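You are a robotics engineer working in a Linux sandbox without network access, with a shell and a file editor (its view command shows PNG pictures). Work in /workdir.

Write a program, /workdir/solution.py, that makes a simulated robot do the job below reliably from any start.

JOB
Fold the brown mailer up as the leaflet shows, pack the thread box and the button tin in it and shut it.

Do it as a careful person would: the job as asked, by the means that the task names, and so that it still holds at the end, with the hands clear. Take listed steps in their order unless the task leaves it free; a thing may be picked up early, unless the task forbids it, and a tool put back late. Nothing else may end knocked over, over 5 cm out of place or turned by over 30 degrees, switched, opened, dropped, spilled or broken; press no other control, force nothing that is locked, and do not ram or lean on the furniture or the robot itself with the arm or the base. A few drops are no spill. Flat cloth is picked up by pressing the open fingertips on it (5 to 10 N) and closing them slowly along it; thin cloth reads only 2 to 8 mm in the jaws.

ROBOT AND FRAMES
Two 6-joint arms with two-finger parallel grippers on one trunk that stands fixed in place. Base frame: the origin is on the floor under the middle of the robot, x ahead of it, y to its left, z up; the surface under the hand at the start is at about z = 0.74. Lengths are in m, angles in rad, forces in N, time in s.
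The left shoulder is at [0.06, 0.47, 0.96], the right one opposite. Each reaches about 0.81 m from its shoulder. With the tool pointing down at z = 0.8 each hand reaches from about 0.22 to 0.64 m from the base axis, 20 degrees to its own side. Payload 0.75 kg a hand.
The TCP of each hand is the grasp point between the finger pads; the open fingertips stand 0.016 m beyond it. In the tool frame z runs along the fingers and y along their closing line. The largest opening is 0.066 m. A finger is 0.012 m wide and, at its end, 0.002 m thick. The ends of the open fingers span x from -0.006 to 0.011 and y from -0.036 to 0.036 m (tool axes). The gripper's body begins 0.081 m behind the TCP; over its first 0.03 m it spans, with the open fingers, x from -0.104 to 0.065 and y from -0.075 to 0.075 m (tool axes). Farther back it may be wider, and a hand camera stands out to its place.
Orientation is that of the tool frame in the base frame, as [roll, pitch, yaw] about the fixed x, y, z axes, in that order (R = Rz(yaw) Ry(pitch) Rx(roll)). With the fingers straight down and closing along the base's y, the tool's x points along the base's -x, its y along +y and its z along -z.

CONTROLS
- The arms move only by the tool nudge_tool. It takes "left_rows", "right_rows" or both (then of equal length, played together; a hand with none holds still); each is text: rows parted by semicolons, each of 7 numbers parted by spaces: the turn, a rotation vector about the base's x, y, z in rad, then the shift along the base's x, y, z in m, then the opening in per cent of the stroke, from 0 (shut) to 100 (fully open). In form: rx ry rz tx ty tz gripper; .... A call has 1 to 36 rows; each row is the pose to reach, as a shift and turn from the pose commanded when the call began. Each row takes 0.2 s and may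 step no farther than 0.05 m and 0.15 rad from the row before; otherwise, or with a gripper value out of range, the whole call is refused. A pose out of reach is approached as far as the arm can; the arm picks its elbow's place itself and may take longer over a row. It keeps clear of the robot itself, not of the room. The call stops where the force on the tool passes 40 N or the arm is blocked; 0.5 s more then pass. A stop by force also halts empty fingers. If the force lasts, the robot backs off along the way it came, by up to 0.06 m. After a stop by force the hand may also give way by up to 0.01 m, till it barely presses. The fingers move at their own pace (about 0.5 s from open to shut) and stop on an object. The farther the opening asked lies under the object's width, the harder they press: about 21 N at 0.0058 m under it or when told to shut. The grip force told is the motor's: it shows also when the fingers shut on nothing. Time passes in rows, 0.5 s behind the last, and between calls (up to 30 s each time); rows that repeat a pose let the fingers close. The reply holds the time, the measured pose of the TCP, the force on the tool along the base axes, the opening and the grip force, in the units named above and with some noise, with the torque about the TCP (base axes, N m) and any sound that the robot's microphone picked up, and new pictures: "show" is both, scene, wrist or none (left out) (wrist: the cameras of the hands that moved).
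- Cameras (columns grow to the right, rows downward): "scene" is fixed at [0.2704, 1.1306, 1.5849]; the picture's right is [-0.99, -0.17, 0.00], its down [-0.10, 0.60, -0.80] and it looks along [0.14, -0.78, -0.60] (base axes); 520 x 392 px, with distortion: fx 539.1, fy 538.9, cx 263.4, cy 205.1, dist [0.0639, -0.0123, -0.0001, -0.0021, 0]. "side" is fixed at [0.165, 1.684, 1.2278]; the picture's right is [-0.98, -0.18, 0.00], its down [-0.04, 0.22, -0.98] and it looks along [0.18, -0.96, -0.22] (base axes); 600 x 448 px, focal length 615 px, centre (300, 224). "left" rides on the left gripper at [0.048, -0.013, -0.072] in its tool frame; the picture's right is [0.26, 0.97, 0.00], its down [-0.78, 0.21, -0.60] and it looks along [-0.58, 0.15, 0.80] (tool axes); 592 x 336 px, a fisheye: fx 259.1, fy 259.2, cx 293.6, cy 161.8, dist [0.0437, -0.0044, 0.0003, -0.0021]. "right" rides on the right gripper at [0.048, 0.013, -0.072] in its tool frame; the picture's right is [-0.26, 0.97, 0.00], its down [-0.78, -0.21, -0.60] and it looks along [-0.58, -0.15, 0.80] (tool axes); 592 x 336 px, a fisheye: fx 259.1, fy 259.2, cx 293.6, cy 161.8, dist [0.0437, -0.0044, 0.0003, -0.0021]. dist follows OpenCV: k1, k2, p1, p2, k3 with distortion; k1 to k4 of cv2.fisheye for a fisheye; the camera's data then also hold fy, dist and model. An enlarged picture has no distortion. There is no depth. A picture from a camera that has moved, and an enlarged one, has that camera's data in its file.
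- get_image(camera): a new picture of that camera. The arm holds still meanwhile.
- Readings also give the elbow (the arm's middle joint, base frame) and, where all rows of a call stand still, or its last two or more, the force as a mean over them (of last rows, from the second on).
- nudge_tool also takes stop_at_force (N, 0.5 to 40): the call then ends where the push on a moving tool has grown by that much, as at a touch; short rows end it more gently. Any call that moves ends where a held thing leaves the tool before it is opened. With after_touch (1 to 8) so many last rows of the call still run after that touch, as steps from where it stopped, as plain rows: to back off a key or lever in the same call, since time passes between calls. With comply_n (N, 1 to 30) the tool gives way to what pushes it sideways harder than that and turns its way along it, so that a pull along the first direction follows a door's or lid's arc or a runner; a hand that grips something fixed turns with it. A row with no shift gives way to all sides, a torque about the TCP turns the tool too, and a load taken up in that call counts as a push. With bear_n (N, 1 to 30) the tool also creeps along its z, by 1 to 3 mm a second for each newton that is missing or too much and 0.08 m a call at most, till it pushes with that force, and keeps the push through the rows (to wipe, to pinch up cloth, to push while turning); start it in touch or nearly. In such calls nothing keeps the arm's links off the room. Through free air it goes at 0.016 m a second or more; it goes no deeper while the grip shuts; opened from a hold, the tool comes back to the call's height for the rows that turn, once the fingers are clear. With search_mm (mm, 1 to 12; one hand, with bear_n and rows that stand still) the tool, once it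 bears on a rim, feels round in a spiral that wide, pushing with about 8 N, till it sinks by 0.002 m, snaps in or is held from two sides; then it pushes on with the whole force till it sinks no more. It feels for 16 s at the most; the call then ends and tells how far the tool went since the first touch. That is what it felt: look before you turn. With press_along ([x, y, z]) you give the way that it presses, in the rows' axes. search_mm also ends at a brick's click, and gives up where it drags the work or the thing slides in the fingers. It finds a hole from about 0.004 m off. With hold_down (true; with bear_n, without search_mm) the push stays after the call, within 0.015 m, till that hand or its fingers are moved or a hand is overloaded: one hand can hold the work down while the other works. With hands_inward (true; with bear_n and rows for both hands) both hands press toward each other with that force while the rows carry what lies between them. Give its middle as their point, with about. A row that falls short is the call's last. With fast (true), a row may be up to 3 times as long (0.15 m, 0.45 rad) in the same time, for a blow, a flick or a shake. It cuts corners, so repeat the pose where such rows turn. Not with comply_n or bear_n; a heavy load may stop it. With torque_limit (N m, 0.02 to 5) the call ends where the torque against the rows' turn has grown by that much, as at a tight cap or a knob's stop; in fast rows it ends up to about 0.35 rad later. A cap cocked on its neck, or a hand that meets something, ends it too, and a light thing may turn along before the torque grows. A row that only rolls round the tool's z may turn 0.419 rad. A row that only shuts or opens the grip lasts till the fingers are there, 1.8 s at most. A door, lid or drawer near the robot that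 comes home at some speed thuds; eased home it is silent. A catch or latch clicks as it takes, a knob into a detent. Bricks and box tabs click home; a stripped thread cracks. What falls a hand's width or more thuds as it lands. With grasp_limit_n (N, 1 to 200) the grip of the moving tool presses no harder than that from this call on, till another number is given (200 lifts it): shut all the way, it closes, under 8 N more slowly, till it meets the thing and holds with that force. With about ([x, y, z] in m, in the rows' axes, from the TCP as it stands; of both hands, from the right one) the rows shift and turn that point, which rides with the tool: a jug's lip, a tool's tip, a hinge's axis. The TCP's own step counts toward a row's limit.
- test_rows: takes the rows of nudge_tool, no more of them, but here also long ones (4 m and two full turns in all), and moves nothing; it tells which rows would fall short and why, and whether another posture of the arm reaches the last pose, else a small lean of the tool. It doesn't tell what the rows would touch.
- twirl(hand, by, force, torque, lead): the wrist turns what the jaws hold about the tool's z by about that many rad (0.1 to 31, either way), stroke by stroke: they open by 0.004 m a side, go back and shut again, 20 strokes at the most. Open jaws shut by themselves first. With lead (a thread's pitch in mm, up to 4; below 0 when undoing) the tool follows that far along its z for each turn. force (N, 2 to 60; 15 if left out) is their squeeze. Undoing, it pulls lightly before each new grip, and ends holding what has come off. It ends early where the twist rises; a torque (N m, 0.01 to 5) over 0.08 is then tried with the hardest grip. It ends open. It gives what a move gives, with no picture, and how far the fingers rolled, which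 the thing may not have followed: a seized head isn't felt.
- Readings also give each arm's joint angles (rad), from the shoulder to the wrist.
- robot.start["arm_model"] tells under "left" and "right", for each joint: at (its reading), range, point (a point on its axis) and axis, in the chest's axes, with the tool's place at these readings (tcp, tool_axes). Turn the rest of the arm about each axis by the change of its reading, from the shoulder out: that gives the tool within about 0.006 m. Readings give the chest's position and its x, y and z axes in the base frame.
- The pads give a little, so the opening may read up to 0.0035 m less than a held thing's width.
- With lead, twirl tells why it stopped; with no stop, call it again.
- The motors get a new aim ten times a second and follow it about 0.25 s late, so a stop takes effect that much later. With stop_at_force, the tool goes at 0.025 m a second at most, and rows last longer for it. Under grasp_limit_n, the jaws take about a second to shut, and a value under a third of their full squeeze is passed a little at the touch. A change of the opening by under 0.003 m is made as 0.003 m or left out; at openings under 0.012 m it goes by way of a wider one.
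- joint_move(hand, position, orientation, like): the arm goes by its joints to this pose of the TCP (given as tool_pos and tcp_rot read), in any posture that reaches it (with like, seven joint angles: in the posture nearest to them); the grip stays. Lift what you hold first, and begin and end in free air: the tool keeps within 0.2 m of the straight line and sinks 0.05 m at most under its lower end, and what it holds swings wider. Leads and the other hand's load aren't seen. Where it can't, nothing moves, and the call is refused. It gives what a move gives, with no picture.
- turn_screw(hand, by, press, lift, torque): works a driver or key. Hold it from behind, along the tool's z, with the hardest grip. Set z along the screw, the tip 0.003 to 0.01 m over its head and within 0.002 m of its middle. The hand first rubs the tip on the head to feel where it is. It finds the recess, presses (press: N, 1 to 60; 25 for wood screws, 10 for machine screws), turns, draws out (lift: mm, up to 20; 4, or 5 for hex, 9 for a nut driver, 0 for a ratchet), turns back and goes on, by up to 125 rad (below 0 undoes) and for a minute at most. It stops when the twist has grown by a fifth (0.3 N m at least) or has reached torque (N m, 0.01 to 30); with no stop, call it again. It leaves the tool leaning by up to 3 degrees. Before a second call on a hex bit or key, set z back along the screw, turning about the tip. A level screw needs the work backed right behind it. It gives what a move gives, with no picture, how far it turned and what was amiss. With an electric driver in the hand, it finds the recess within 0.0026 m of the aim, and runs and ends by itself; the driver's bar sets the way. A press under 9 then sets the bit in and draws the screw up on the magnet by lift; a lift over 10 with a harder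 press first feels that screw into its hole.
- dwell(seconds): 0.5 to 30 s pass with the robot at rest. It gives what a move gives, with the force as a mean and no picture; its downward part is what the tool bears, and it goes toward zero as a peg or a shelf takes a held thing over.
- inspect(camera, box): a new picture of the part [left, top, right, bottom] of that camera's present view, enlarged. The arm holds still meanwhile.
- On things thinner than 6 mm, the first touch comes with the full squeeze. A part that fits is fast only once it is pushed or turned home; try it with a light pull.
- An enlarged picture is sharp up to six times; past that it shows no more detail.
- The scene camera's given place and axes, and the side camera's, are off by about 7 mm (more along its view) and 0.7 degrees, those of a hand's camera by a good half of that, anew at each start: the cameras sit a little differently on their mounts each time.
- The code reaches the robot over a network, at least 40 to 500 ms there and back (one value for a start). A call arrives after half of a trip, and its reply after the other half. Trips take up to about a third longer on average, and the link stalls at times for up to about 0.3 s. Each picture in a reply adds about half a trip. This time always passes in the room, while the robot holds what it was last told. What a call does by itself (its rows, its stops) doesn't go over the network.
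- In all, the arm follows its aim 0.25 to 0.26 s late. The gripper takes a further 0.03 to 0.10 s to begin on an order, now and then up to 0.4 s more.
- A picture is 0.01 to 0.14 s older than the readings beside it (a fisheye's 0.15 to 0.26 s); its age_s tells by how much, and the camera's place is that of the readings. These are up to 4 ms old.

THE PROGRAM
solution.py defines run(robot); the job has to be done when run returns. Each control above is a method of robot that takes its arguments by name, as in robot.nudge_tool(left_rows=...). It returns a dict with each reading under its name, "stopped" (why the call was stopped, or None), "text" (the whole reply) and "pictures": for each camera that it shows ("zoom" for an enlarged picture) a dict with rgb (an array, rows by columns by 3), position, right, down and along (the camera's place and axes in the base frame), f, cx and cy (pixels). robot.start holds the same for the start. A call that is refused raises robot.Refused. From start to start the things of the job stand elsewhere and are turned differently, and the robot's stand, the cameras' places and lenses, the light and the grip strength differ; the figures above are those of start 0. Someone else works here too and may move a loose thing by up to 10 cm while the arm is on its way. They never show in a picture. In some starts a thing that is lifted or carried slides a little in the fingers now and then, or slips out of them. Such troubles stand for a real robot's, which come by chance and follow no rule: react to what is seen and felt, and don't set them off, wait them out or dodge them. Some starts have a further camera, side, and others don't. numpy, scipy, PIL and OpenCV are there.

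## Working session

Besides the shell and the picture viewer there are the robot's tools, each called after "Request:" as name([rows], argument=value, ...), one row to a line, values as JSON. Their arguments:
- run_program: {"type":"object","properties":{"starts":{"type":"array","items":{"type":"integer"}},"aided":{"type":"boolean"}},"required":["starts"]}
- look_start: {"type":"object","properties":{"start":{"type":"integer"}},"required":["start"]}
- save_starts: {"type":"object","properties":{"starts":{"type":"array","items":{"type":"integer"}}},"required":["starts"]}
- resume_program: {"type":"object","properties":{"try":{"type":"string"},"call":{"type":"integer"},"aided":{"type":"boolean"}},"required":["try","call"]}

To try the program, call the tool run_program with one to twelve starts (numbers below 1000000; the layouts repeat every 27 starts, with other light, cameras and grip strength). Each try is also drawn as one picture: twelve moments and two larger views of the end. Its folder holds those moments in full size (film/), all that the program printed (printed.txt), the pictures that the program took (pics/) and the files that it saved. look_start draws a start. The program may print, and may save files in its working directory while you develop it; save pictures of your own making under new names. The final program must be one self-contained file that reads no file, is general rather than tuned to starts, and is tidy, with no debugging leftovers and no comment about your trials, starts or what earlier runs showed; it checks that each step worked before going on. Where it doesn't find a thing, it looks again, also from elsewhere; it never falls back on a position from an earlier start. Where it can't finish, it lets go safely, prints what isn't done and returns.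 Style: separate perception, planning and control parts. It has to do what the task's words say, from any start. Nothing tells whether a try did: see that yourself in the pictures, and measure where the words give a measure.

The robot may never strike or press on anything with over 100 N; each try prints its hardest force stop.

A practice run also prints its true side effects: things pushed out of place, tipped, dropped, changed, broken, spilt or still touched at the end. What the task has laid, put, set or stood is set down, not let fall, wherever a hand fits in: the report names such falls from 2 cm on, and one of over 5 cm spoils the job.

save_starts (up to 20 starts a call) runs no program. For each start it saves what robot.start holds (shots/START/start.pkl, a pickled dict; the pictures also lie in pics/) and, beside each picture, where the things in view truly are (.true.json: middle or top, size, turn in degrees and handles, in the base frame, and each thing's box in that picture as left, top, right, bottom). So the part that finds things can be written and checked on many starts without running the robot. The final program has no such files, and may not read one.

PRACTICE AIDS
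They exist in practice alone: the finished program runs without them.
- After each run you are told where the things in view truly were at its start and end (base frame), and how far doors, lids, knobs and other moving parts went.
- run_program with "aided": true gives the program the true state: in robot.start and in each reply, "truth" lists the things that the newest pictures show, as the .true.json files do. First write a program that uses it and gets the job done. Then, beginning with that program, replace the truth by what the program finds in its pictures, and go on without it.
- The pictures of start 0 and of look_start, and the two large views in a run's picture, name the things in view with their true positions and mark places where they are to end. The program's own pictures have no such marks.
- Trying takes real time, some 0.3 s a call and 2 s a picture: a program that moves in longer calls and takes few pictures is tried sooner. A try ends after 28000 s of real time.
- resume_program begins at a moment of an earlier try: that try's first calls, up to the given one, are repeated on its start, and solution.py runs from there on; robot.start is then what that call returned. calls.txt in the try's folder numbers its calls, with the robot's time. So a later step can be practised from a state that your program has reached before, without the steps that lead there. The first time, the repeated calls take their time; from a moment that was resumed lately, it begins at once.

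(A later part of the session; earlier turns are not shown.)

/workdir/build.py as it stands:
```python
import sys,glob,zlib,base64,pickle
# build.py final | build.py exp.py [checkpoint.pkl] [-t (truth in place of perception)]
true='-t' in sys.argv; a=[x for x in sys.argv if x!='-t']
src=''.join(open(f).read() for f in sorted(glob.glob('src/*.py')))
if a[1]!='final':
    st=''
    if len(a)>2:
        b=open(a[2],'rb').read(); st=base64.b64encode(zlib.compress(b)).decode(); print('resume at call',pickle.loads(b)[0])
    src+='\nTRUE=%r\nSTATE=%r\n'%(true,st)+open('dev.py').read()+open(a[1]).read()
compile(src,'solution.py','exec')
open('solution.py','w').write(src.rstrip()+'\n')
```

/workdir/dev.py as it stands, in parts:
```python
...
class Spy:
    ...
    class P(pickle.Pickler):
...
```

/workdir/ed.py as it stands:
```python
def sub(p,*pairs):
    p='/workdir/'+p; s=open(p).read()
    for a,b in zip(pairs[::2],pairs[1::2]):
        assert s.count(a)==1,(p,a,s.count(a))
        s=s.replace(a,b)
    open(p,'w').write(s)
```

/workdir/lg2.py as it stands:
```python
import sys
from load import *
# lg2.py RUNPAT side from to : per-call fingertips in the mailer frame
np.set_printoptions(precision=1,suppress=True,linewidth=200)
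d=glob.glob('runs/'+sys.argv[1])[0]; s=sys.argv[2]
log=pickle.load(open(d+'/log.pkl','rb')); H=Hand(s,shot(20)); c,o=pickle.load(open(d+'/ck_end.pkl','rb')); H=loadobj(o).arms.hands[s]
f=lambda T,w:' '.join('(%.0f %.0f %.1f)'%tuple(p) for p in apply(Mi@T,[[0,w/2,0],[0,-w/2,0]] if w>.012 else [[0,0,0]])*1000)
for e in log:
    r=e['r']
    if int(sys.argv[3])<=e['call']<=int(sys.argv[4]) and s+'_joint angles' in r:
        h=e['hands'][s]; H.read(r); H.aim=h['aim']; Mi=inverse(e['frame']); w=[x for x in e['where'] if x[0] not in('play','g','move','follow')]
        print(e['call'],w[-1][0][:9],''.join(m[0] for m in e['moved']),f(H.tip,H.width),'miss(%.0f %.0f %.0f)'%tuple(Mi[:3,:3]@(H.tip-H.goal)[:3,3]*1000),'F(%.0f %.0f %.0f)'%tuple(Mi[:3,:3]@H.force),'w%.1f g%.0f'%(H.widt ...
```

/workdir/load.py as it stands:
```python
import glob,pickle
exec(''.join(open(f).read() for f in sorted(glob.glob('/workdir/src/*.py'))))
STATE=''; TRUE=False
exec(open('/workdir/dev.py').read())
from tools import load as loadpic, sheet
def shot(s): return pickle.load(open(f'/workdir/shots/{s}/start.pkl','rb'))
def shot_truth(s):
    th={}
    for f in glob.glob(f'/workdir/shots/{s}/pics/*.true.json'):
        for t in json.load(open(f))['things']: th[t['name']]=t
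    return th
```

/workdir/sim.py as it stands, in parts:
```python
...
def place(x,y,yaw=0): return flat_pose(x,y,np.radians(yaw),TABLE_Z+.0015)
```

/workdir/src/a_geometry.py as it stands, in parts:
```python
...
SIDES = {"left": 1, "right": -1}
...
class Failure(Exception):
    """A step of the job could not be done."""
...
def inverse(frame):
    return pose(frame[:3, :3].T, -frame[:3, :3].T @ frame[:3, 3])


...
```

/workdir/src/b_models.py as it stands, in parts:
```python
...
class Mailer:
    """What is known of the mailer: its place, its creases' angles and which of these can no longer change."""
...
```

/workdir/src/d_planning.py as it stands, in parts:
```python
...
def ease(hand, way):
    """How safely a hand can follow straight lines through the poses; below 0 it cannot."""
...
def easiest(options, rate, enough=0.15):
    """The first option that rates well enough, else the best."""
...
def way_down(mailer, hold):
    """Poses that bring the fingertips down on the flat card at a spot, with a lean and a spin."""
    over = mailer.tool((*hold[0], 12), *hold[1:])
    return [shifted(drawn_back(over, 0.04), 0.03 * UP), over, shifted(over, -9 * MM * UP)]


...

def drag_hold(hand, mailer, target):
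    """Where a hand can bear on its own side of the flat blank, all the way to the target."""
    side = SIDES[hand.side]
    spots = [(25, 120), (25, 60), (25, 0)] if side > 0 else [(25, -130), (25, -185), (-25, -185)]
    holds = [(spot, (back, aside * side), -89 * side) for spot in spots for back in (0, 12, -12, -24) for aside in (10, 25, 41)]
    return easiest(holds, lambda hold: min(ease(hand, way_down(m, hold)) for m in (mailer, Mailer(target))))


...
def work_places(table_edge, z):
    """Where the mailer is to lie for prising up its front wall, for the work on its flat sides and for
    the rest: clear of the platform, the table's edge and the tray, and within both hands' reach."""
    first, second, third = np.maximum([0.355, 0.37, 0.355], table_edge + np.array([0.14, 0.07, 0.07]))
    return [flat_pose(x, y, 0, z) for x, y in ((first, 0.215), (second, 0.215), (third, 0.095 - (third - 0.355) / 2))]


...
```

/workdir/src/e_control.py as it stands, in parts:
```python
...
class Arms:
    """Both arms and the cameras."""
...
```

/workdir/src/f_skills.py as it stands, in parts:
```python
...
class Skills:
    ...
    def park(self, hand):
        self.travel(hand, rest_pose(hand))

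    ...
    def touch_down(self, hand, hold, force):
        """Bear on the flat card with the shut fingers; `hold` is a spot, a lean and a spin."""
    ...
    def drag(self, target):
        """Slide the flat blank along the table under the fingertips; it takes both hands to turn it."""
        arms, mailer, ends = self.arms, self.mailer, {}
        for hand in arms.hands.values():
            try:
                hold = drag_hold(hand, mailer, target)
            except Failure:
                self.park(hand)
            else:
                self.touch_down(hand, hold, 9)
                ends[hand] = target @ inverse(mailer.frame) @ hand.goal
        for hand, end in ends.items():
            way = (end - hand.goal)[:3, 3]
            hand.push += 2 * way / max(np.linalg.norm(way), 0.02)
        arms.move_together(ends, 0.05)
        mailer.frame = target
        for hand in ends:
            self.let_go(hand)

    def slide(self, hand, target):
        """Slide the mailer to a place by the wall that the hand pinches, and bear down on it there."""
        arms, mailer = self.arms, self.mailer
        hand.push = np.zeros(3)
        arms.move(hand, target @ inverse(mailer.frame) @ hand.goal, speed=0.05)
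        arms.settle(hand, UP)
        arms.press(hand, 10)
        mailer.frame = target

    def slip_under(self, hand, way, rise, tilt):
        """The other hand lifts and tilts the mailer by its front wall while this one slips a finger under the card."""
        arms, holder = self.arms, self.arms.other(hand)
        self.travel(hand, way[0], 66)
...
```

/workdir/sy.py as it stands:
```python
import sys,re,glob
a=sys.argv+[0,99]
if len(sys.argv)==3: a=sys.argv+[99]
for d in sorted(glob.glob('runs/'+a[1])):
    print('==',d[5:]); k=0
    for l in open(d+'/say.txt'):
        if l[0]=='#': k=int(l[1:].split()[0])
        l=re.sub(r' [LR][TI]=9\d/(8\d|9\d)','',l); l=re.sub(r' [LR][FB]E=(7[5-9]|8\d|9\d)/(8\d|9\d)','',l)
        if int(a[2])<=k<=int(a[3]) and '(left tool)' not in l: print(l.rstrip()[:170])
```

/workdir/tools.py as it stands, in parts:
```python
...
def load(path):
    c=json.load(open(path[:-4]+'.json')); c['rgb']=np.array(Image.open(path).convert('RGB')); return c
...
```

```bash
cd /workdir; python - <<'E'
from ed import sub
sub('src/d_planning.py','''def drag_hold(hand, mailer, target):
    """Where a hand can bear on its own side of the flat blank, all the way to the target."""
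    side = SIDES[hand.side]
    spots = [(25, 120), (25, 60), (25, 0)] if side > 0 else [(25, -130), (25, -185), (-25, -185)]
    holds = [(spot, (back, aside * side), -89 * side) for spot in spots for back in (0, 12, -12, -24) for aside in (10, 25, 41)]
    return easiest(holds, lambda hold: min(ease(hand, way_down(m, hold)) for m in (mailer, Mailer(target))))
''','''def drag_holds(hands, mailer, target):
    """For each hand that can, where it bears on its own side of the flat blank all the way to the target."""
    spots = {"left": [(25, 120), (25, 60), (25, 0)], "right": [(25, -130), (25, -185), (-25, -185)]}
    holds = {}
    for hand in hands:
        side = SIDES[hand.side]
        options = [(spot, (ahead, aside * side), -89 * side)
                   for spot in spots[hand.side] for ahead in (0, 12, -12, -24) for aside in (10, 25, 41)]
        with suppress(Failure):
            holds[hand] = easiest(options, lambda hold: min(ease(hand, way_down(m, hold)) for m in (mailer, Mailer(target))))
    if not holds:
        raise Failure("the mailer lies out of reach")
    return holds
''')
sub('src/f_skills.py','''        arms, mailer, ends = self.arms, self.mailer, {}
        for hand in arms.hands.values():
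            try:
                hold = drag_hold(hand, mailer, target)
            except Failure:
                self.park(hand)
            else:
                self.touch_down(hand, hold, 9)
                ends[hand] = target @ inverse(mailer.frame) @ hand.goal
        for hand, end in ends.items():
''','''        arms, mailer = self.arms, self.mailer
        holds = drag_holds(arms.hands.values(), mailer, target)
        for hand in arms.hands.values():
            if hand in holds:
                self.touch_down(hand, holds[hand], 9)
            else:
                self.park(hand)
        ends = {hand: target @ inverse(mailer.frame) @ hand.goal for hand in holds}
        for hand, end in ends.items():
''')
E
cat > t_drag.py <<'E'
from sim import *
import time
rng=np.random.default_rng(0)
for n in range(27):
    t=shot_truth(n); m=t['brown mailer']; A=Arms(type('R',(),{'start':shot(n)})); P=work_places(m['centre'][0]-.1,.7415)
    M=Mailer(place(*m['centre'][:2],m['yaw']+90)); t0=time.time()
    H=drag_holds(A.hands.values(),M,P[0])
    print(n,'%.0f %.0f %.0f'%(*np.array(m['centre'][:2])*1000,m['yaw']+90),{h.side[0]:(v[0],v[1],round(min(ease(h,way_down(x,v)) for x in (M,Mailer(P[0]))),2)) for h,v in H.items()},'%.1f'%(time.time()-t0))
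E
python t_drag.py
```

```text
0 354 161 19 {'l': ((25, 120), (0, 10), np.float64(0.32)), 'r': ((25, -130), (-12, -25), np.float64(0.18))} 0.0
1 313 189 4 {'l': ((25, 120), (0, 10), np.float64(0.35)), 'r': ((25, -130), (0, -25), np.float64(0.18))} 0.0
2 368 34 -14 {'l': ((25, 120), (0, 10), np.float64(0.52)), 'r': ((25, -130), (-24, -25), np.float64(0.17))} 0.0
3 373 159 5 {'l': ((25, 120), (0, 10), np.float64(0.47)), 'r': ((25, -130), (-12, -41), np.float64(0.22))} 0.0
4 240 123 -21 {'l': ((25, 120), (0, 10), np.float64(0.45))} 0.1
5 300 77 12 {'l': ((25, 120), (0, 10), np.float64(0.34)), 'r': ((25, -130), (0, -25), np.float64(0.18))} 0.0
6 298 63 -15 {'l': ((25, 120), (0, 10), np.float64(0.46)), 'r': ((25, -130), (0, -25), np.float64(0.15))} 0.0
7 328 250 11 {'l': ((25, 120), (0, 10), np.float64(0.32)), 'r': ((25, -130), (-12, -41), np.float64(0.19))} 0.0
8 404 170 5 {'l': ((25, 120), (0, 10), np.float64(0.53)), 'r': ((25, -185), (0, -41), np.float64(0.19))} 0.0
9 309 93 -17 {'l': ((25, 120), (0, 10), np.float64(0.46)), 'r': ((25, -130), (0, -25), np.float64(0.18))} 0.0
10 298 212 18 {'l': ((25, 120), (0, 10), np.float64(0.2)), 'r': ((25, -130), (0, -41), np.float64(0.16))} 0.0
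11 342 87 14 {'l': ((25, 120), (0, 10), np.float64(0.39)), 'r': ((25, -130), (0, -41), np.float64(0.21))} 0.0
12 401 162 15 {'l': ((25, 120), (0, 10), np.float64(0.44)), 'r': ((25, -130), (-12, -41), np.float64(0.15))} 0.0
13 349 144 21 {'l': ((25, 120), (0, 10), np.float64(0.3)), 'r': ((25, -130), (0, -41), np.float64(0.17))} 0.0
14 296 182 18 {'l': ((25, 120), (0, 10), np.float64(0.21)), 'r': ((25, -130), (0, -25), np.float64(0.18))} 0.0
15 375 49 -12 {'l': ((25, 120), (0, 10), np.float64(0.54)), 'r': ((25, -185), (0, -25), np.float64(0.2))} 0.0
16 349 145 -26 {'l': ((25, 120), (0, 10), np.float64(0.53)), 'r': ((25, -130), (-12, -25), np.float64(0.19))} 0.0
17 356 -11 9 {'l': ((25, 120), (0, 10), np.float64(0.54)), 'r': ((25, -130), (0, -41), np.float64(0.18))} 0.0
18 372 97 14 {'l': ((25, 120), (0, 10), np.float64(0.44)), 'r': ((25, -130), (-12, -41), np.float64(0.22))} 0.0
19 311 51 -8 {'l': ((25, 120), (0, 10), np.float64(0.46)), 'r': ((25, -130), (0, -25), np.float64(0.18))} 0.0
20 335 95 10 {'l': ((25, 120), (0, 10), np.float64(0.4)), 'r': ((25, -130), (0, -41), np.float64(0.22))} 0.0
21 354 165 -6 {'l': ((25, 120), (0, 10), np.float64(0.52)), 'r': ((25, -130), (0, -41), np.float64(0.18))} 0.0
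22 286 148 -4 {'l': ((25, 120), (0, 10), np.float64(0.38)), 'r': ((25, -130), (0, -25), np.float64(0.18))} 0.0
23 250 172 -12 {'l': ((25, 120), (0, 10), np.float64(0.37)), 'r': ((25, -185), (12, -10), np.float64(0.03))} 0.1
24 353 152 19 {'l': ((25, 120), (0, 10), np.float64(0.32)), 'r': ((25, -130), (0, -41), np.float64(0.17))} 0.0
25 310 174 6 {'l': ((25, 120), (0, 10), np.float64(0.33)), 'r': ((25, -130), (0, -25), np.float64(0.18))} 0.0
26 393 46 18 {'l': ((25, 120), (0, 10), np.float64(0.5)), 'r': ((25, -130), (-12, -41), np.float64(0.17))} 0.0
```

```bash
cd /workdir; python - <<'E'
from ed import sub
sub('src/d_planning.py','''            holds[hand] = easiest(options, lambda hold: min(ease(hand, way_down(m, hold)) for m in (mailer, Mailer(target))))
''','''            holds[hand] = easiest(options, partial(spare_ease, hand), 0.05)
''','''    spots = {"left": [(25, 120)''','''    def spare_ease(hand, hold):
        return min(ease(hand, way_down(end, hold)) for end in (mailer, Mailer(target))) - 0.1

    spots = {"left": [(25, 120)''')
E
python t_drag.py | sed -n '5p;24p'; for s in 5 11 14; do python sy.py 068_start$s 1 19 | cut -c1-150 | grep -v "left tool"; done
```

```text
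4 240 123 -21 {'l': ((25, 120), (0, 10), np.float64(0.45))} 0.1
23 250 172 -12 {'l': ((25, 120), (0, 10), np.float64(0.37))} 0.1
== 068_start5
#1 [75] t138 fold the front wall
 O[85] q0.99 (355 199 y5) d(-0 -0 2)  front=87/87
#2 [85] t166 lift the back wall
 O[91] q0.96 (353 196 y4) d(-1 -0 1)
 O[100] q1.00 (374 214 y1) d(0 1 1)
 O[122] q0.84 (370 206 y-1) d(-4 2 1)  back=44/43 LW=11/11
#3 [122] t228 fold the back wall
 O[128] q0.90 (372 204 y-1) d(-2 0 1)
 O[134] q0.90 (372 204 y-0) d(-1 1 1)
 O[143] q0.99 (357 203 y5) d(-2 -0 1)  back=88/88 lid=-0/1
#4 [143] t275 fold the left back ear in
 O[149] q0.96 (357 203 y4) d(-2 -0 1)
 O[158] q0.99 (371 215 y2) d(0 1 1)
 O[168] q0.89 (369 213 y1) d(-2 -0 0)  back=74/73
#5 [168] t325 fold the left front ear in
 O[178] q0.96 (371 211 y1) d(-1 0 1)  back=74/73
#6 [178] t353 fold the right back ear in
 O[185] q0.98 (371 212 y1) d(-1 -0 1)
 O[192] q0.98 (369 215 y-1) d(-2 -0 1)
 O[202] q0.92 (369 215 y-1) d(-2 -1 1)  back=71/71
#7 [202] t393 fold the right front ear in
 O[211] q0.95 (370 216 y-1) d(-1 -0 1)  back=71/71
#8 [211] t418 raise the right side
 O[223] q0.98 (370 216 y-0) d(-2 -2 1)  RO=50/48
#9 [223] t439 roll the right side in
 O[228] q0.96 (352 94 y-1) d(-3 -2 1)
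 O[235] q1.00 (352 96 y-1) d(-2 -0 1)  back=89/88
  > stroke_side [240]
  [244] heard click
 O[249] q0.99 (352 98 y-1) d(-2 -2 0)
#10 [249] t495 raise the left side
 O[256] q0.96 (352 98 y0) d(-2 -1 1)
 O[266] q0.94 (360 92 y0) d(-1 -1 1)
  > lay_wing_back [266]
 O[286] q0.86 (362 90 y-1) d(-1 -0 1)  LO=50/? LW=0/5
#11 [286] t551 roll the left side in
  > stroke_side [291]
  [295] heard click
 O[300] q0.90 (364 86 y-0) d(0 -1 2)
#12 [300] t584 pack the thread box
 O[307] q0.94 (363 87 y-1) d(-1 -0 1)
 G[310] thread box q0.99 uv(47 -345) z753 t0 d(-0 -1 1)
 G[313] thread box q1.03 uv(48 -345) z753 t0 d(0 -0 1)
 O[322] q0.91 (363 87 y-0) d(-1 0 2)
 O[336] q0.94 (363 88 y-1) d(-1 -0 1)
 G[336] thread box q1.08 uv(-2 -22) z752 t0 d(-0 -0 1)
#13 [336] t654 make room for the button tin
 O[344] q0.96 (359 85 y2) d(-1 -0 0)
 G[344] thread box q1.07 uv(7 44) z752 t0 d(-2 -1 0)
#14 [344] t677 pack the button tin
 G[347] button tin q0.98 uv(-51 -359) z752 t0 d(1 -2 0)
 G[350] button tin q1.00 uv(-52 -358) z752 t0 d(-0 -1 0)
 O[359] q0.91 (360 84 y3) d(-0 -1 1)
 RECOVER[363] the button tin slipped from the fingers pack:1886 put_in:1565
 O[370] q0.95 (359 85 y2) d(-1 -0 0)
 G[370] button tin q1.08 uv(33 -246) z748 t0 d(1 6 0)
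 O[378] q0.91 (351 97 y-1) d(-3 0 1)
 O[385] q0.88 (354 96 y-1) d(0 -1 1)
 G[388] button tin q1.03 uv(50 -264) z748 t0 d(-0 -3 0)
 G[390] button tin q1.00 uv(52 -262) z748 t0 d(1 -1 0)
 O[399] q0.89 (355 97 y-0) d(1 -0 2)
 O[413] q0.93 (354 96 y-1) d(-0 -1 1)
 G[413] button tin q0.63 uv(1 -27) z751 t0 d(-0 -10 0)
#15 [413] t800 fold the left wing in
 O[421] q0.79 (354 97 y-1) d(0 -3 1)
 O[436] q0.93 (353 97 y-2) d(-1 -1 1)  LW=88/88
#16 [436] t854 fold the tuck flap in
 O[443] q0.86 (353 95 y-1) d(-1 1 1)
 O[454] q0.99 (353 96 y-0) d(0 0 1)  tuck=61/61
#17 [454] t892 fold the right wing in
 O[469] q0.93 (351 95 y-1) d(0 -1 1)  RW=87/88
#18 [469] t930 shut the lid
 O[485] q0.98 (348 96 y-1) d(-1 -1 1)  lid=106/?
#19 [485] t971 press the lid home
== 068_start11
#1 [89] t164 fold the front wall
 O[98] q0.99 (379 213 y4) d(3 1 -1)  front=87/86
#2 [98] t191 lift the back wall
 O[104] q0.98 (378 211 y4) d(3 -0 0)
 O[115] q0.99 (364 217 y2) d(3 2 0)
 O[136] q0.85 (364 210 y-0) d(2 2 -0)  back=45/44 LW=10/11
#3 [136] t254 fold the back wall
 O[142] q0.92 (363 207 y-0) d(1 -1 -0)
 O[148] q0.88 (364 208 y0) d(3 2 0)
 O[157] q0.99 (352 206 y5) d(4 1 -0)  back=88/87 lid=-0/1 RBE=-11/-12
#4 [157] t301 fold the left back ear in
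 O[163] q0.97 (349 204 y4) d(2 -0 0)
 O[172] q1.00 (375 214 y1) d(4 1 -0)
 O[181] q0.88 (374 214 y1) d(3 2 -0)  back=71/70
#5 [181] t351 fold the left front ear in
 O[190] q0.61 (375 212 y1) d(4 1 -0)  back=71/70 LFE=74/94
 O[192] q0.95 (375 212 y1) d(4 1 -0)  back=70/70
#6 [192] t381 fold the right back ear in
 O[199] q0.97 (372 212 y-0) d(1 0 -0)
 O[208] q0.98 (361 213 y-2) d(-1 -2 0)
 O[217] q0.87 (363 212 y-1) d(1 -4 -0)  back=71/71
#7 [217] t424 fold the right front ear in
 O[225] q0.94 (362 214 y-1) d(-0 -2 -0)  back=71/71
#8 [225] t448 raise the right side
 O[238] q0.99 (366 215 y0) d(-0 -3 0)  RO=50/48 RFE=74/83
#9 [238] t470 roll the right side in
 O[242] q0.93 (356 93 y-1) d(0 -4 0)  RFE=74/83
 O[249] q0.99 (356 96 y-1) d(-0 -2 0)  back=89/88 RFE=73/83
  > stroke_side [254]
  [258] heard click
 O[263] q1.00 (355 100 y-1) d(-0 -2 0)
#10 [263] t527 raise the left side
 O[270] q0.98 (357 99 y0) d(2 -1 -1)
 O[278] q0.98 (357 93 y1) d(3 -0 0)
  > lay_wing_back [278]
 O[297] q0.84 (360 90 y-0) d(2 -1 -0)  LO=49/? LW=0/7
#11 [297] t581 roll the left side in
  > stroke_side [302]
  [306] heard click
 O[311] q0.93 (360 88 y1) d(3 0 1)  LW=0/7
#12 [311] t614 pack the thread box
 O[318] q0.93 (359 88 y-0) d(2 -0 -0)  LW=1/7
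 G[321] thread box q0.70 uv(172 -299) z753 t0 d(1 -3 0)
 G[324] thread box q1.04 uv(171 -298) z753 t0 d(-0 -2 -1)
 O[332] q0.95 (360 88 y-0) d(3 0 -0)  LW=1/7
 O[346] q0.96 (361 90 y-0) d(2 -1 -0)  LW=1/7
 G[346] thread box q1.05 uv(7 -24) z752 t0 d(4 -2 1)
#13 [346] t683 make room for the button tin
 O[354] q0.97 (361 85 y2) d(1 -1 0)  LW=2/7
 G[354] thread box q1.05 uv(3 42) z752 t0 d(-1 -5 0)
#14 [354] t706 pack the button tin
 G[357] button tin q0.99 uv(81 -345) z752 t0 d(1 -3 0)
 G[359] button tin q0.98 uv(82 -344) z752 t0 d(2 -2 0)
 O[371] q0.96 (363 86 y2) d(3 0 0)  LW=2/7
 RECOVER[372] the button tin slipped from the fingers pack:1886 put_in:1565
 O[379] q0.94 (360 85 y2) d(0 -1 0)
 G[379] button tin q0.29  z752 t0
 O[390] q0.88 (351 95 y0) d(-2 -1 0)
 O[397] q0.93 (355 96 y-0) d(3 -1 -0)
 G[400] button tin q0.99 uv(104 -350) z752 t0 d(0 -2 0)
 G[402] button tin q0.99 uv(106 -349) z752 t0 d(1 -0 0)
 O[410] q0.94 (357 98 y-0) d(5 1 -0)
 O[424] q0.94 (354 95 y-0) d(2 -0 -0)
 G[424] button tin q0.59 uv(2 -30) z751 t0 d(4 -9 0)
#15 [424] t816 fold the left wing in
 O[430] q0.87 (355 95 y-0) d(3 -3 1)
 O[445] q0.96 (353 94 y-2) d(1 -1 0)  LW=90/89
#16 [445] t869 fold the tuck flap in
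 O[452] q0.88 (353 92 y-0) d(1 -1 -0)
 O[463] q0.99 (353 94 y0) d(1 -2 -1)  tuck=62/62
#17 [463] t908 fold the right wing in
 O[476] q0.70 (344 92 y-4) d(1 -1 -1)  RW=47/30
 O[480] q0.97 (344 92 y-4) d(1 -1 -1)  RW=30/30
 RECOVER[480] it did not hold
 O[484] q0.87 (345 92 y-4) d(2 -1 -1)  RW=34/30
 O[495] q0.92 (353 87 y-1) d(1 -3 -0)  LW=88/102
 O[502] q0.94 (354 90 y-1) d(2 -1 -0)  RW=36/30
 O[509] q0.95 (353 89 y1) d(0 -1 -0)  RW=36/30
 O[523] q0.95 (352 89 y-0) d(2 -1 -0)  RW=85/88
#18 [523] t1031 shut the lid
 O[536] q0.97 (350 93 y-0) d(1 -0 -0)  lid=100/?
#19 [536] t1070 press the lid home
== 068_start14
#1 [220] t447 fold the front wall
 O[229] q0.99 (355 213 y6) d(-4 -2 -1)  front=87/86
#2 [229] t477 lift the back wall
 O[235] q0.96 (355 213 y5) d(-3 -1 -1)
 O[244] q1.00 (368 214 y1) d(-5 -2 -1)
 O[264] q0.86 (369 206 y-1) d(-4 -2 -1)  back=45/45 LW=10/10
#3 [264] t548 fold the back wall
 O[270] q0.95 (368 207 y-1) d(-5 -1 -1)
 O[277] q0.94 (366 203 y-1) d(-4 -2 -1)
 O[286] q0.98 (356 202 y3) d(-2 -2 -1)  back=90/89 lid=-0/0 RBE=-11/-16
#4 [286] t603 fold the left back ear in
 O[292] q0.98 (354 203 y3) d(-4 -1 -1)
 O[301] q0.99 (368 214 y1) d(-4 -2 -1)
 O[310] q0.93 (367 214 y2) d(-4 -2 -1)  back=73/73
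#5 [310] t659 fold the left front ear in
 O[319] q0.96 (368 214 y2) d(-3 -1 -1)  back=73/73
#6 [319] t689 fold the right back ear in
 O[326] q0.96 (368 215 y1) d(-4 -1 -1)
 O[333] q0.93 (369 216 y-0) d(-3 -1 -1)
 O[342] q0.92 (369 218 y-0) d(-3 -0 -1)  back=72/72
#7 [342] t735 fold the right front ear in
 O[351] q0.92 (369 218 y-1) d(-3 -0 -2)  back=72/72
#8 [351] t762 raise the right side
 O[363] q0.92 (370 219 y-0) d(-3 0 -1)  RO=50/?
#9 [363] t787 roll the right side in
 O[367] q0.96 (355 94 y0) d(-4 1 -1)
 O[374] q0.98 (354 95 y0) d(-5 2 -1)  back=90/90
  > stroke_side [379]
  > hold_ear [386]
  > loosen_side [392]
  [396] heard click
 O[401] q0.92 (355 99 y1) d(-7 1 -1)  LFE=87/72 LBE=94/79 RT=84/78
#10 [401] t879 raise the left side
 O[408] q0.97 (353 95 y-1) d(-5 -1 -1)  LFE=86/76 LBE=94/79 RT=84/78
 O[416] q0.93 (352 94 y0) d(-6 -2 -2)  LFE=86/76 RT=84/78
  > lay_wing_back [416]
 O[434] q0.93 (357 91 y-0) d(-5 -2 -0)  lid=-3/-1 LO=50/? LW=0/6 RT=84/78
#11 [434] t948 roll the left side in
  > stroke_side [439]
  [443] heard click
 O[448] q0.92 (356 88 y-0) d(-5 -2 -0)  LW=0/6 RT=84/78
#12 [448] t985 pack the thread box
 O[455] q0.93 (355 88 y-0) d(-5 -1 -0)  LW=1/6 RT=84/78
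 G[458] thread box q0.88 uv(-29 -255) z753 t0 d(-9 0 -1)
 G[460] thread box q1.04 uv(-28 -257) z753 t0 d(-8 -1 -2)
 O[468] q0.96 (355 87 y-0) d(-5 -2 -0)  RT=84/78
 O[480] q0.95 (354 88 y0) d(-5 -0 -1)  RT=84/78
 G[480] thread box q1.08 uv(-1 -27) z752 t0 d(-6 -3 -1)
#13 [480] t1052 make room for the button tin
 O[488] q0.97 (352 83 y2) d(-5 -1 -1)  RT=84/78
 G[488] thread box q1.04 uv(6 52) z752 t0 d(-4 3 -0)
#14 [488] t1078 pack the button tin
 G[491] button tin q1.02 uv(19 -313) z752 t0 d(-8 -1 0)
 G[493] button tin q1.00 uv(20 -314) z752 t0 d(-8 -2 0)
 O[502] q0.97 (353 82 y2) d(-4 -2 -1)  RT=84/78
 O[514] q0.97 (351 79 y3) d(-5 -1 -1)  RT=84/78
 G[514] button tin q0.63 uv(6 -25) z751 t0 d(-6 -3 0)
#15 [514] t1129 fold the left wing in
 O[520] q0.95 (348 77 y2) d(-5 -3 -1)  RI=96/101
 O[535] q0.96 (346 78 y2) d(-5 -1 -1)  LW=88/88
#16 [535] t1188 fold the tuck flap in
 O[543] q0.83 (347 80 y3) d(-5 3 -1)
 O[555] q0.98 (343 82 y4) d(-7 1 -1)  tuck=63/62
#17 [555] t1234 fold the right wing in
 O[570] q0.98 (342 78 y2) d(-5 -1 -1)  RW=89/90
#18 [570] t1275 shut the lid
 O[578] q0.89 (353 92 y-1) d(-6 0 -0)  LW=89/102
 O[585] q0.97 (358 91 y-3) d(-4 -2 -1)
 O[598] q0.98 (353 96 y-3) d(-4 -1 -1)  lid=106/?
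#19 [598] t1345 press the lid home
```

```bash
cd /workdir; python - <<'E'
import pickle
for s,a,b in ((5,350,364),(11,360,373)):
    log=pickle.load(open(f'runs/068_start{s}/log.pkl','rb'))
    for e in log:
        if a<=e['call']<=b and 'right_gripper_width' in e['r']:
            r=e['r']; print(s,e['call'],e['fn'],e['moved'],[w[0] for w in e['where']][-4:],r['right_tool_pos'],r['right_gripper_width'],r['right_grip_force'],r['stopped'],r.get('heard'))
E
ls runs/068_start5; cat runs/068_start5/*.txt | grep -i -A3 "side effect\|fell\|slip" | head
```

```text
5 351 nudge_tool ['right'] ['travel', 'travel', 'play', 'call'] [0.3238, -0.284, 0.8031] 0.066 0.1 None None
5 352 nudge_tool ['right'] ['pick_up', 'settle', 'play', 'call'] [0.3272, -0.2828, 0.8034] 0.066 0.0 None None
5 353 nudge_tool ['right'] ['pick_up', 'settle', 'play', 'call'] [0.3229, -0.2806, 0.8067] 0.066 0.0 None None
5 354 nudge_tool ['right'] ['pick_up', 'move', 'play', 'call'] [0.3244, -0.2814, 0.7689] 0.066 0.0 None None
5 355 nudge_tool ['right'] ['pick_up', 'set_grip', 'play', 'call'] [0.3248, -0.2822, 0.7683] 0.057 0.0 None None
5 356 nudge_tool ['right'] ['pick_up', 'set_grip', 'play', 'call'] [0.3244, -0.2819, 0.768] 0.052 8.6 None None
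5 357 nudge_tool ['right'] ['pick_up', 'move', 'play', 'call'] [0.325, -0.28, 0.8217] 0.052 8.2 None None
5 358 nudge_tool ['left'] ['travel', 'travel', 'play', 'call'] [0.325, -0.28, 0.8229] 0.052 8.7 None None
5 360 nudge_tool ['right'] ['travel', 'travel', 'play', 'call'] [0.3488, -0.177, 0.8483] 0.0403 0.0 stopped in row 20 (right hand): the held thing left the tool; the commanded pose is now the measured one None
5 361 joint_move [] ['play', 'take_up', 'anchor', 'call'] [0.349, -0.1778, 0.8483] 0.0257 0.1 None None
5 362 joint_move [] ['play', 'take_up', 'anchor', 'call'] [0.3495, -0.1724, 0.8505] 0.0133 0.0 None None
5 363 nudge_tool ['right', 'left'] ['travel', 'travel', 'play', 'call'] [0.3321, 0.054, 0.8556] 0.0 13.6 None None
5 364 nudge_tool ['right'] ['withdraw', 'let_go', 'play', 'call'] [0.3323, 0.0545, 0.8556] 0.0 13.3 None None
11 360 nudge_tool ['right'] ['travel', 'travel', 'play', 'call'] [0.4481, -0.2585, 0.8] 0.066 0.0 None None
11 361 nudge_tool ['right'] ['pick_up', 'settle', 'play', 'call'] [0.4492, -0.2583, 0.8006] 0.066 0.0 None None
11 362 nudge_tool ['right'] ['pick_up', 'settle', 'play', 'call'] [0.4501, -0.2559, 0.8019] 0.066 0.1 None None
11 363 nudge_tool ['right'] ['pick_up', 'move', 'play', 'call'] [0.4509, -0.2566, 0.7677] 0.066 0.0 None None
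11 364 nudge_tool ['right'] ['pick_up', 'set_grip', 'play', 'call'] [0.4494, -0.2572, 0.7651] 0.0571 0.2 None None
11 365 nudge_tool ['right'] ['pick_up', 'set_grip', 'play', 'call'] [0.4502, -0.2574, 0.7651] 0.0521 8.4 None None
11 366 nudge_tool ['right'] ['pick_up', 'move', 'play', 'call'] [0.4508, -0.2564, 0.8177] 0.0495 0.1 None None
11 367 nudge_tool ['left'] ['travel', 'travel', 'play', 'call'] [0.4517, -0.2552, 0.8191] 0.0343 0.1 stopped in row 1 (right hand): the held thing left the tool; the commanded pose is now the measured one None
11 368 joint_move [] ['play', 'take_up', 'anchor', 'call'] [0.451, -0.2554, 0.8181] 0.0195 0.0 None None
11 369 joint_move [] ['play', 'take_up', 'anchor', 'call'] [0.4507, -0.2562, 0.8159] 0.0046 0.0 None None
11 370 nudge_tool ['left', 'right'] ['travel', 'travel', 'play', 'call'] [0.4507, -0.2556, 0.8173] 0.0 14.6 None None
11 372 nudge_tool ['right'] ['travel', 'travel', 'play', 'call'] [0.3309, 0.0606, 0.8546] 0.0 14.2 None None
11 373 nudge_tool ['right'] ['withdraw', 'let_go', 'play', 'call'] [0.331, 0.0611, 0.855] 0.0 14.4 None None
calls.txt
ck_00.pkl
ck_01.pkl
ck_02.pkl
ck_03.pkl
ck_04.pkl
ck_05.pkl
ck_06.pkl
ck_07.pkl
ck_08.pkl
ck_09.pkl
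ck_10.pkl
ck_11.pkl
ck_12.pkl
ck_13.pkl
ck_14.pkl
ck_15.pkl
ck_16.pkl
ck_17.pkl
ck_18.pkl
ck_19.pkl
ck_end.pkl
film
film.png
log.pkl
obs.pkl
pics
printed.txt
say.txt
solution.py
 RECOVER[363] the button tin slipped from the fingers pack:1886 put_in:1565
 O[370] q0.95 (359 85 y2) d(-1 -0 0)  
 G[370] button tin q1.08 uv(33 -246) z748 t0 d(1 6 0)
 O[378] q0.91 (351 97 y-1) d(-3 0 1)  
```

```bash
cd /workdir; python lg2.py 068_start11 right 463 475; python lg2.py 068_start11 left 463 475 | head -3; python lg2.py 068_start11 right 509 520
```

```text
464 call r (72 -164 110.2) (122 -164 110.0) miss(0 -2 -4) F(2 1 4) w49.8 g0  
465 call r (68 -120 112.3) (118 -121 112.4) miss(1 -0 -1) F(-9 -5 3) w49.8 g0  
466 call r (38 -76 110.6) (83 -78 111.1) miss(24 -16 -3) F(-5 -12 4) w44.6 g0  
467 call r (52 -57 111.8) (72 -58 111.9) miss(17 -11 -2) F(-6 -11 4) w20.8 g0  
468 call  (51 -56 111.5) (72 -56 111.7) miss(17 -9 -2) F(-4 -8 4) w20.8 g0  
469 call r (-3 -133 108.7) (48 -133 108.4) miss(-3 -1 -5) F(8 7 -6) w51.2 g0  
470 call l (-3 -133 109.6) (48 -133 109.2) miss(-3 -1 -4) F(8 6 -6) w51.2 g0  
471 call l (-3 -133 109.8) (48 -133 109.4) miss(-3 -1 -4) F(8 6 -6) w51.2 g0  
472 call l (-4 -134 109.2) (48 -133 108.7) miss(-4 -1 -5) F(7 6 -7) w51.2 g0  
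473 call l (-4 -134 110.6) (47 -133 110.2) miss(-4 -2 -3) F(5 4 -4) w51.2 g0  
474 call r (4 -104 231.0) (14 -148 182.9) miss(-0 -1 -3) F(1 2 -6) w66.0 g0  
464 call r (-21 87 43.0) miss(-2 1 -1) F(3 -1 21) w8.6 g33  
465 call r (-21 87 43.0) miss(-2 1 -1) F(2 -0 21) w8.6 g33  
466 call r (-21 89 42.7) miss(-2 3 -1) F(1 1 24) w8.6 g33  
510 call r (72 -165 108.1) (122 -165 107.9) miss(0 -3 -6) F(2 1 2) w50.2 g0  
511 call r (69 -120 112.4) (119 -121 112.4) miss(1 -1 -1) F(-8 -6 3) w50.2 g0  
512 call r (67 -119 113.7) (117 -119 113.5) miss(-0 1 -0) F(-7 -5 3) w50.2 g0  
513 call r (13 -61 111.2) (60 -61 111.1) miss(-0 -1 -3) F(-7 -8 3) w46.5 g0  
514 call r (35 -48 110.6) (56 -48 110.7) miss(1 -2 -3) F(-8 -9 3) w20.8 g1  
515 call  (35 -47 111.2) (56 -47 111.3) miss(1 -0 -3) F(-6 -7 2) w20.8 g0  
516 call r (-2 -132 110.5) (48 -132 110.4) miss(-3 -0 -3) F(7 6 -7) w50.5 g0  
517 call l (-2 -134 110.3) (48 -133 110.1) miss(-2 -1 -4) F(5 5 -7) w50.5 g0  
518 call l (-2 -133 111.3) (49 -133 111.2) miss(-2 -1 -3) F(6 5 -7) w50.5 g0  
519 call l (-2 -133 111.3) (49 -133 111.2) miss(-2 -1 -3) F(6 4 -6) w50.5 g0  
520 call l (-2 -134 111.7) (48 -133 111.6) miss(-3 -1 -2) F(4 4 -6) w50.5 g0  
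```

```bash
cd /workdir; python dry.py 4 16 17 -c 2>&1 | cut -c1-170 | awk '$1<1 || /done|FAIL/' ; cat exp.py; python build.py exp.py
```

```text
4 done 680 s
16 done 690 s
  0 move_together 1199  right margin 0.18 gap 0 
17 done 694 s
def experiment(job): go(job)
```

Request:
run_program(starts=[2,4,6,9,10,13,15,16,17,18], aided=true)

```text
start 2: the program ran to its end; ended at 1031 s after 482 calls; force stops 0; side effects: none; picture: runs/069_start2/film.png
truly, at the start (base frame, m): brown mailer middle [0.368, 0.034, 0.741], turned -104.0 degrees; thread box middle [0.501, -0.337, 0.753], turned -111.0 degrees; brown mailer inside top [0.372, 0.033, 0.743], turned -104.0 degrees; button tin middle [0.419, -0.312, 0.752], turned -97.0 degrees; brown mailer front wall middle [0.29, 0.053, 0.741], turned to 0.0 degrees (shut 90.0, open 0.0); brown mailer left front ear middle [0.316, 0.157, 0.741], turned to -0.0 degrees (shut 90.0, open 0.0); brown mailer left outer wall middle [0.396, 0.149, 0.741], turned to -0.0 degrees (shut 90.0, open 0.0); brown mailer back wall middle [0.447, 0.015, 0.741], turned to -0.0 degrees (shut 90.0, open 0.0); brown mailer left wall top middle [0.404, 0.181, 0.741], turned to -0.0 degrees (shut 90.0, open 0.0); brown mailer left back ear middle [0.471, 0.12, 0.741], turned to 0.0 degrees (shut 90.0, open 0.0); brown mailer right front ear middle [0.265, -0.051, 0.741], turned to -0.0 degrees (shut 90.0, open 0.0); brown mailer right outer wall middle [0.34, -0.081, 0.741], turned to -0.0 degrees (shut 90.0, open 0.0); goods tray middle [0.462, -0.325, 0.746], turned -107.0 degrees; brown mailer left inner wall middle [0.411, 0.212, 0.741], turned to -0.0 degrees (shut 90.0, open 0.0); brown mailer right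 back ear middle [0.42, -0.089, 0.741], turned to 0.0 degrees (shut 90.0, open 0.0); brown mailer right inner wall middle [0.324, -0.143, 0.741], turned to -0.0 degrees (shut 90.0, open 0.0)
truly, at the end (base frame, m): brown mailer middle [0.348, 0.095, 0.741], turned -91.0 degrees; thread box middle [0.354, 0.139, 0.752], turned 170.0 degrees; brown mailer inside top [0.352, 0.095, 0.743], turned -91.0 degrees; button tin middle [0.352, 0.069, 0.751], turned -97.0 degrees; brown mailer left wall top middle [0.349, 0.18, 0.801], turned to 83.6 degrees (shut 90.0, open 0.0); brown mailer left outer wall middle [0.349, 0.184, 0.771], turned to 89.6 degrees (shut 90.0, open 0.0); brown mailer left lid wing middle [0.35, 0.172, 0.777], turned to 89.0 degrees (shut 90.0, open 0.0); brown mailer left inner wall middle [0.349, 0.176, 0.773], turned to 95.7 degrees (shut 90.0, open 0.0); brown mailer left front ear middle [0.32, 0.181, 0.77], turned to 89.4 degrees (shut 90.0, open 0.0); brown mailer left back ear middle [0.378, 0.18, 0.769], turned to 89.5 degrees (shut 90.0, open 0.0); goods tray middle [0.462, -0.325, 0.746], turned -107.0 degrees; brown mailer lid middle [0.348, 0.095, 0.798], turned to 91.3 degrees (shut 90.0, open 0.0); brown mailer front wall middle [0.296, 0.096, 0.771], turned to 89.1 degrees (shut 90.0, open 0.0); brown mailer tuck flap middle [0.299, 0.096, 0.77], turned to 88.2 degrees (shut 90.0, open 0.0); brown mailer back wall middle [0.399, 0.094, 0.771], turned to 91.3 degrees (shut 90.0, open 0.0); brown mailer right wall top middle [0.347, 0.01, 0.801], turned to 81.7 degrees (shut 90.0, open 0.0)
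truly, parts that move: brown mailer front wall turns from 90 (shut) to 0 (open) degrees: 0 at the start, 0 to 146.7 on the way, 89.1 at the end; brown mailer left front ear turns from 90 (shut) to 0 (open) degrees: -0 at the start, -23.5 to 166 on the way, 89.4 at the end; brown mailer left outer wall turns from 90 (shut) to 0 (open) degrees: -0 at the start, -0 to 90.5 on the way, 89.6 at the end; brown mailer back wall turns from 90 (shut) to 0 (open) degrees: -0 at the start, -0.1 to 151.2 on the way, 91.3 at the end; brown mailer left wall top turns from 90 (shut) to 0 (open) degrees: -0 at the start, -0 to 98.2 on the way, 83.6 at the end; brown mailer left back ear turns from 90 (shut) to 0 (open) degrees: 0 at the start, -39.6 to 160 on the way, 89.5 at the end; brown mailer right front ear turns from 90 (shut) to 0 (open) degrees: -0 at the start, -23.5 to 147.8 on the way, 89.4 at the end; brown mailer right outer wall turns from 90 (shut) to 0 (open) degrees: -0 at the start, -0 to 90.4 on the way, 89.6 at the end
step 20 DONE

start 4: the program ran to its end; ended at 347 s after 226 calls; force stops 0; side effects: none; picture: runs/069_start4/film.png
truly, at the start (base frame, m): brown mailer middle [0.24, 0.123, 0.741], turned -111.0 degrees; thread box middle [0.361, -0.181, 0.753], turned -95.0 degrees; brown mailer inside top [0.244, 0.122, 0.743], turned -111.0 degrees; button tin middle [0.276, -0.179, 0.752], turned -81.0 degrees; goods tray middle [0.321, -0.181, 0.746], turned -91.0 degrees; brown mailer left back ear middle [0.352, 0.196, 0.741], turned to 0.0 degrees (shut 90.0, open 0.0); brown mailer left lid wing middle [0.425, 0.159, 0.741], turned to 0.0 degrees (shut 90.0, open 0.0); brown mailer back wall middle [0.316, 0.095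, 0.741], turned to -0.0 degrees (shut 90.0, open 0.0); brown mailer left outer wall middle [0.281, 0.234, 0.741], turned to -0.0 degrees (shut 90.0, open 0.0); brown mailer right lid wing middle [0.356, -0.025, 0.741], turned to 0.0 degrees (shut 90.0, open 0.0); brown mailer lid middle [0.39, 0.067, 0.741], turned to -0.0 degrees (shut 90.0, open 0.0); brown mailer left wall top middle [0.293, 0.264, 0.741], turned to -0.0 degrees (shut 90.0, open 0.0); brown mailer left inner wall middle [0.304, 0.294, 0.741], turned to -0.0 degrees (shut 90.0, open 0.0); brown mailer tuck flap middle [0.461, 0.04, 0.741], turned to -0.0 degrees (shut 90.0, open 0.0); brown mailer right back ear middle [0.277, -0.005, 0.741], turned to 0.0 degrees (shut 90.0, open 0.0); brown mailer left front ear middle [0.203, 0.252, 0.741], turned to -0.0 degrees (shut 90.0, open 0.0)
truly, at the end (base frame, m): brown mailer middle [0.348, 0.206, 0.742], turned -90.0 degrees; thread box middle [0.361, -0.181, 0.753], turned -95.0 degrees; brown mailer inside top [0.352, 0.206, 0.743], turned -90.0 degrees; button tin middle [0.276, -0.179, 0.752], turned -81.0 degrees; brown mailer right wall top middle [0.348, 0.055, 0.742], turned to 0.4 degrees (shut 90.0, open 0.0); brown mailer right outer wall middle [0.348, 0.088, 0.742], turned to -0.0 degrees (shut 90.0, open 0.0); brown mailer right inner wall middle [0.348, 0.023, 0.742], turned to 0.0 degrees (shut 90.0, open 0.0); brown mailer left wall top middle [0.348, 0.357, 0.742], turned to 0.3 degrees (shut 90.0, open 0.0); brown mailer left outer wall middle [0.348, 0.324, 0.742], turned to 0.0 degrees (shut 90.0, open 0.0); brown mailer left inner wall middle [0.348, 0.389, 0.742], turned to -0.0 degrees (shut 90.0, open 0.0); brown mailer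 right back ear middle [0.427, 0.099, 0.742], turned to 0.0 degrees (shut 90.0, open 0.0); brown mailer left back ear middle [0.427, 0.314, 0.742], turned to 0.0 degrees (shut 90.0, open 0.0); brown mailer right front ear middle [0.268, 0.099, 0.742], turned to 0.0 degrees (shut 90.0, open 0.0); brown mailer left front ear middle [0.268, 0.314, 0.742], turned to 0.0 degrees (shut 90.0, open 0.0); brown mailer back wall middle [0.429, 0.206, 0.742], turned to -0.0 degrees (shut 90.0, open 0.0); brown mailer right lid wing middle [0.508, 0.108, 0.742], turned to 0.0 degrees (shut 90.0, open 0.0)
truly, parts that move: brown mailer left back ear turns from 90 (shut) to 0 (open) degrees: 0 at the start, 0 to 0 on the way, 0 at the end; brown mailer left lid wing turns from 90 (shut) to 0 (open) degrees: 0 at the start, 0 to 0 on the way, 0 at the end; brown mailer back wall turns from 90 (shut) to 0 (open) degrees: -0 at the start, -0 to -0 on the way, -0 at the end; brown mailer left outer wall turns from 90 (shut) to 0 (open) degrees: -0 at the start, -0 to -0 on the way, 0 at the end; brown mailer right lid wing turns from 90 (shut) to 0 (open) degrees: 0 at the start, 0 to 0 on the way, 0 at the end; brown mailer lid turns from 90 (shut) to 0 (open) degrees: -0 at the start, -0 to -0 on the way, 0 at the end; brown mailer left wall top turns from 90 (shut) to 0 (open) degrees: -0 at the start, -0 to 0.3 on the way, 0.3 at the end; brown mailer left inner wall turns from 90 (shut) to 0 (open) degrees: -0 at the start, -0 to -0 on the way, -0 at the end
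step 0 FAILURE Failure a hand could not follow its way experiment:2145 go:2137 carry_out:1989

start 6: the program ran to its end; ended at 1050 s after 451 calls; force stops 0; side effects: none; picture: runs/069_start6/film.png
truly, at the start (base frame, m): brown mailer middle [0.298, 0.063, 0.741], turned -105.0 degrees; thread box middle [0.328, -0.286, 0.753], turned 20.0 degrees; brown mailer inside top [0.302, 0.062, 0.743], turned -105.0 degrees; button tin middle [0.363, -0.364, 0.752], turned 34.0 degrees; goods tray middle [0.344, -0.323, 0.746], turned 24.0 degrees; brown mailer right outer wall middle [0.267, -0.051, 0.741], turned to -0.0 degrees (shut 90.0, open 0.0); brown mailer front wall middle [0.22, 0.084, 0.741], turned to 0.0 degrees (shut 90.0, open 0.0); brown mailer back wall middle [0.377, 0.042, 0.741], turned to -0.0 degrees (shut 90.0, open 0.0); brown mailer right front ear middle [0.193, -0.02, 0.741], turned to -0.0 degrees (shut 90.0, open 0.0); brown mailer right back ear middle [0.347, -0.062, 0.741], turned to 0.0 degrees (shut 90.0, open 0.0); brown mailer right wall top middle [0.259, -0.083, 0.741], turned to -0.0 degrees (shut 90.0, open 0.0); brown mailer right inner wall middle [0.25, -0.114, 0.741], turned to -0.0 degrees (shut 90.0, open 0.0); brown mailer left outer wall middle [0.329, 0.177, 0.741], turned to -0.0 degrees (shut 90.0, open 0.0); brown mailer left front ear middle [0.249, 0.187, 0.741], turned to -0.0 degrees (shut 90.0, open 0.0); brown mailer left back ear middle [0.403, 0.146, 0.741], turned to 0.0 degrees (shut 90.0, open 0.0); brown mailer lid middle [0.453, 0.021, 0.741], turned to -0.0 degrees (shut 90.0, open 0.0)
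truly, at the end (base frame, m): brown mailer middle [0.345, 0.082, 0.741], turned -87.0 degrees; thread box middle [0.344, 0.129, 0.752], turned 172.0 degrees; brown mailer inside top [0.349, 0.083, 0.743], turned -87.0 degrees; button tin middle [0.35, 0.06, 0.751], turned -27.0 degrees; brown mailer left wall top middle [0.34, 0.167, 0.801], turned to 85.2 degrees (shut 90.0, open 0.0); goods tray middle [0.344, -0.323, 0.746], turned 24.0 degrees; brown mailer left outer wall middle [0.34, 0.171, 0.771], turned to 89.5 degrees (shut 90.0, open 0.0); brown mailer left lid wing middle [0.341, 0.16, 0.777], turned to 89.0 degrees (shut 90.0, open 0.0); brown mailer left inner wall middle [0.34, 0.164, 0.772], turned to 94.1 degrees (shut 90.0, open 0.0); brown mailer left back ear middle [0.368, 0.169, 0.769], turned to 89.5 degrees (shut 90.0, open 0.0); brown mailer left front ear middle [0.31, 0.166, 0.77], turned to 89.4 degrees (shut 90.0, open 0.0); brown mailer lid middle [0.345, 0.082, 0.798], turned to 91.4 degrees (shut 90.0, open 0.0); brown mailer back wall middle [0.395, 0.085, 0.771], turned to 91.3 degrees (shut 90.0, open 0.0); brown mailer tuck flap middle [0.296, 0.08, 0.77], turned to 88.2 degrees (shut 90.0, open 0.0); brown mailer front wall middle [0.293, 0.079, 0.771], turned to 89.1 degrees (shut 90.0, open 0.0); brown mailer right wall top middle [0.349, -0.003, 0.801], turned to 83.7 degrees (shut 90.0, open 0.0)
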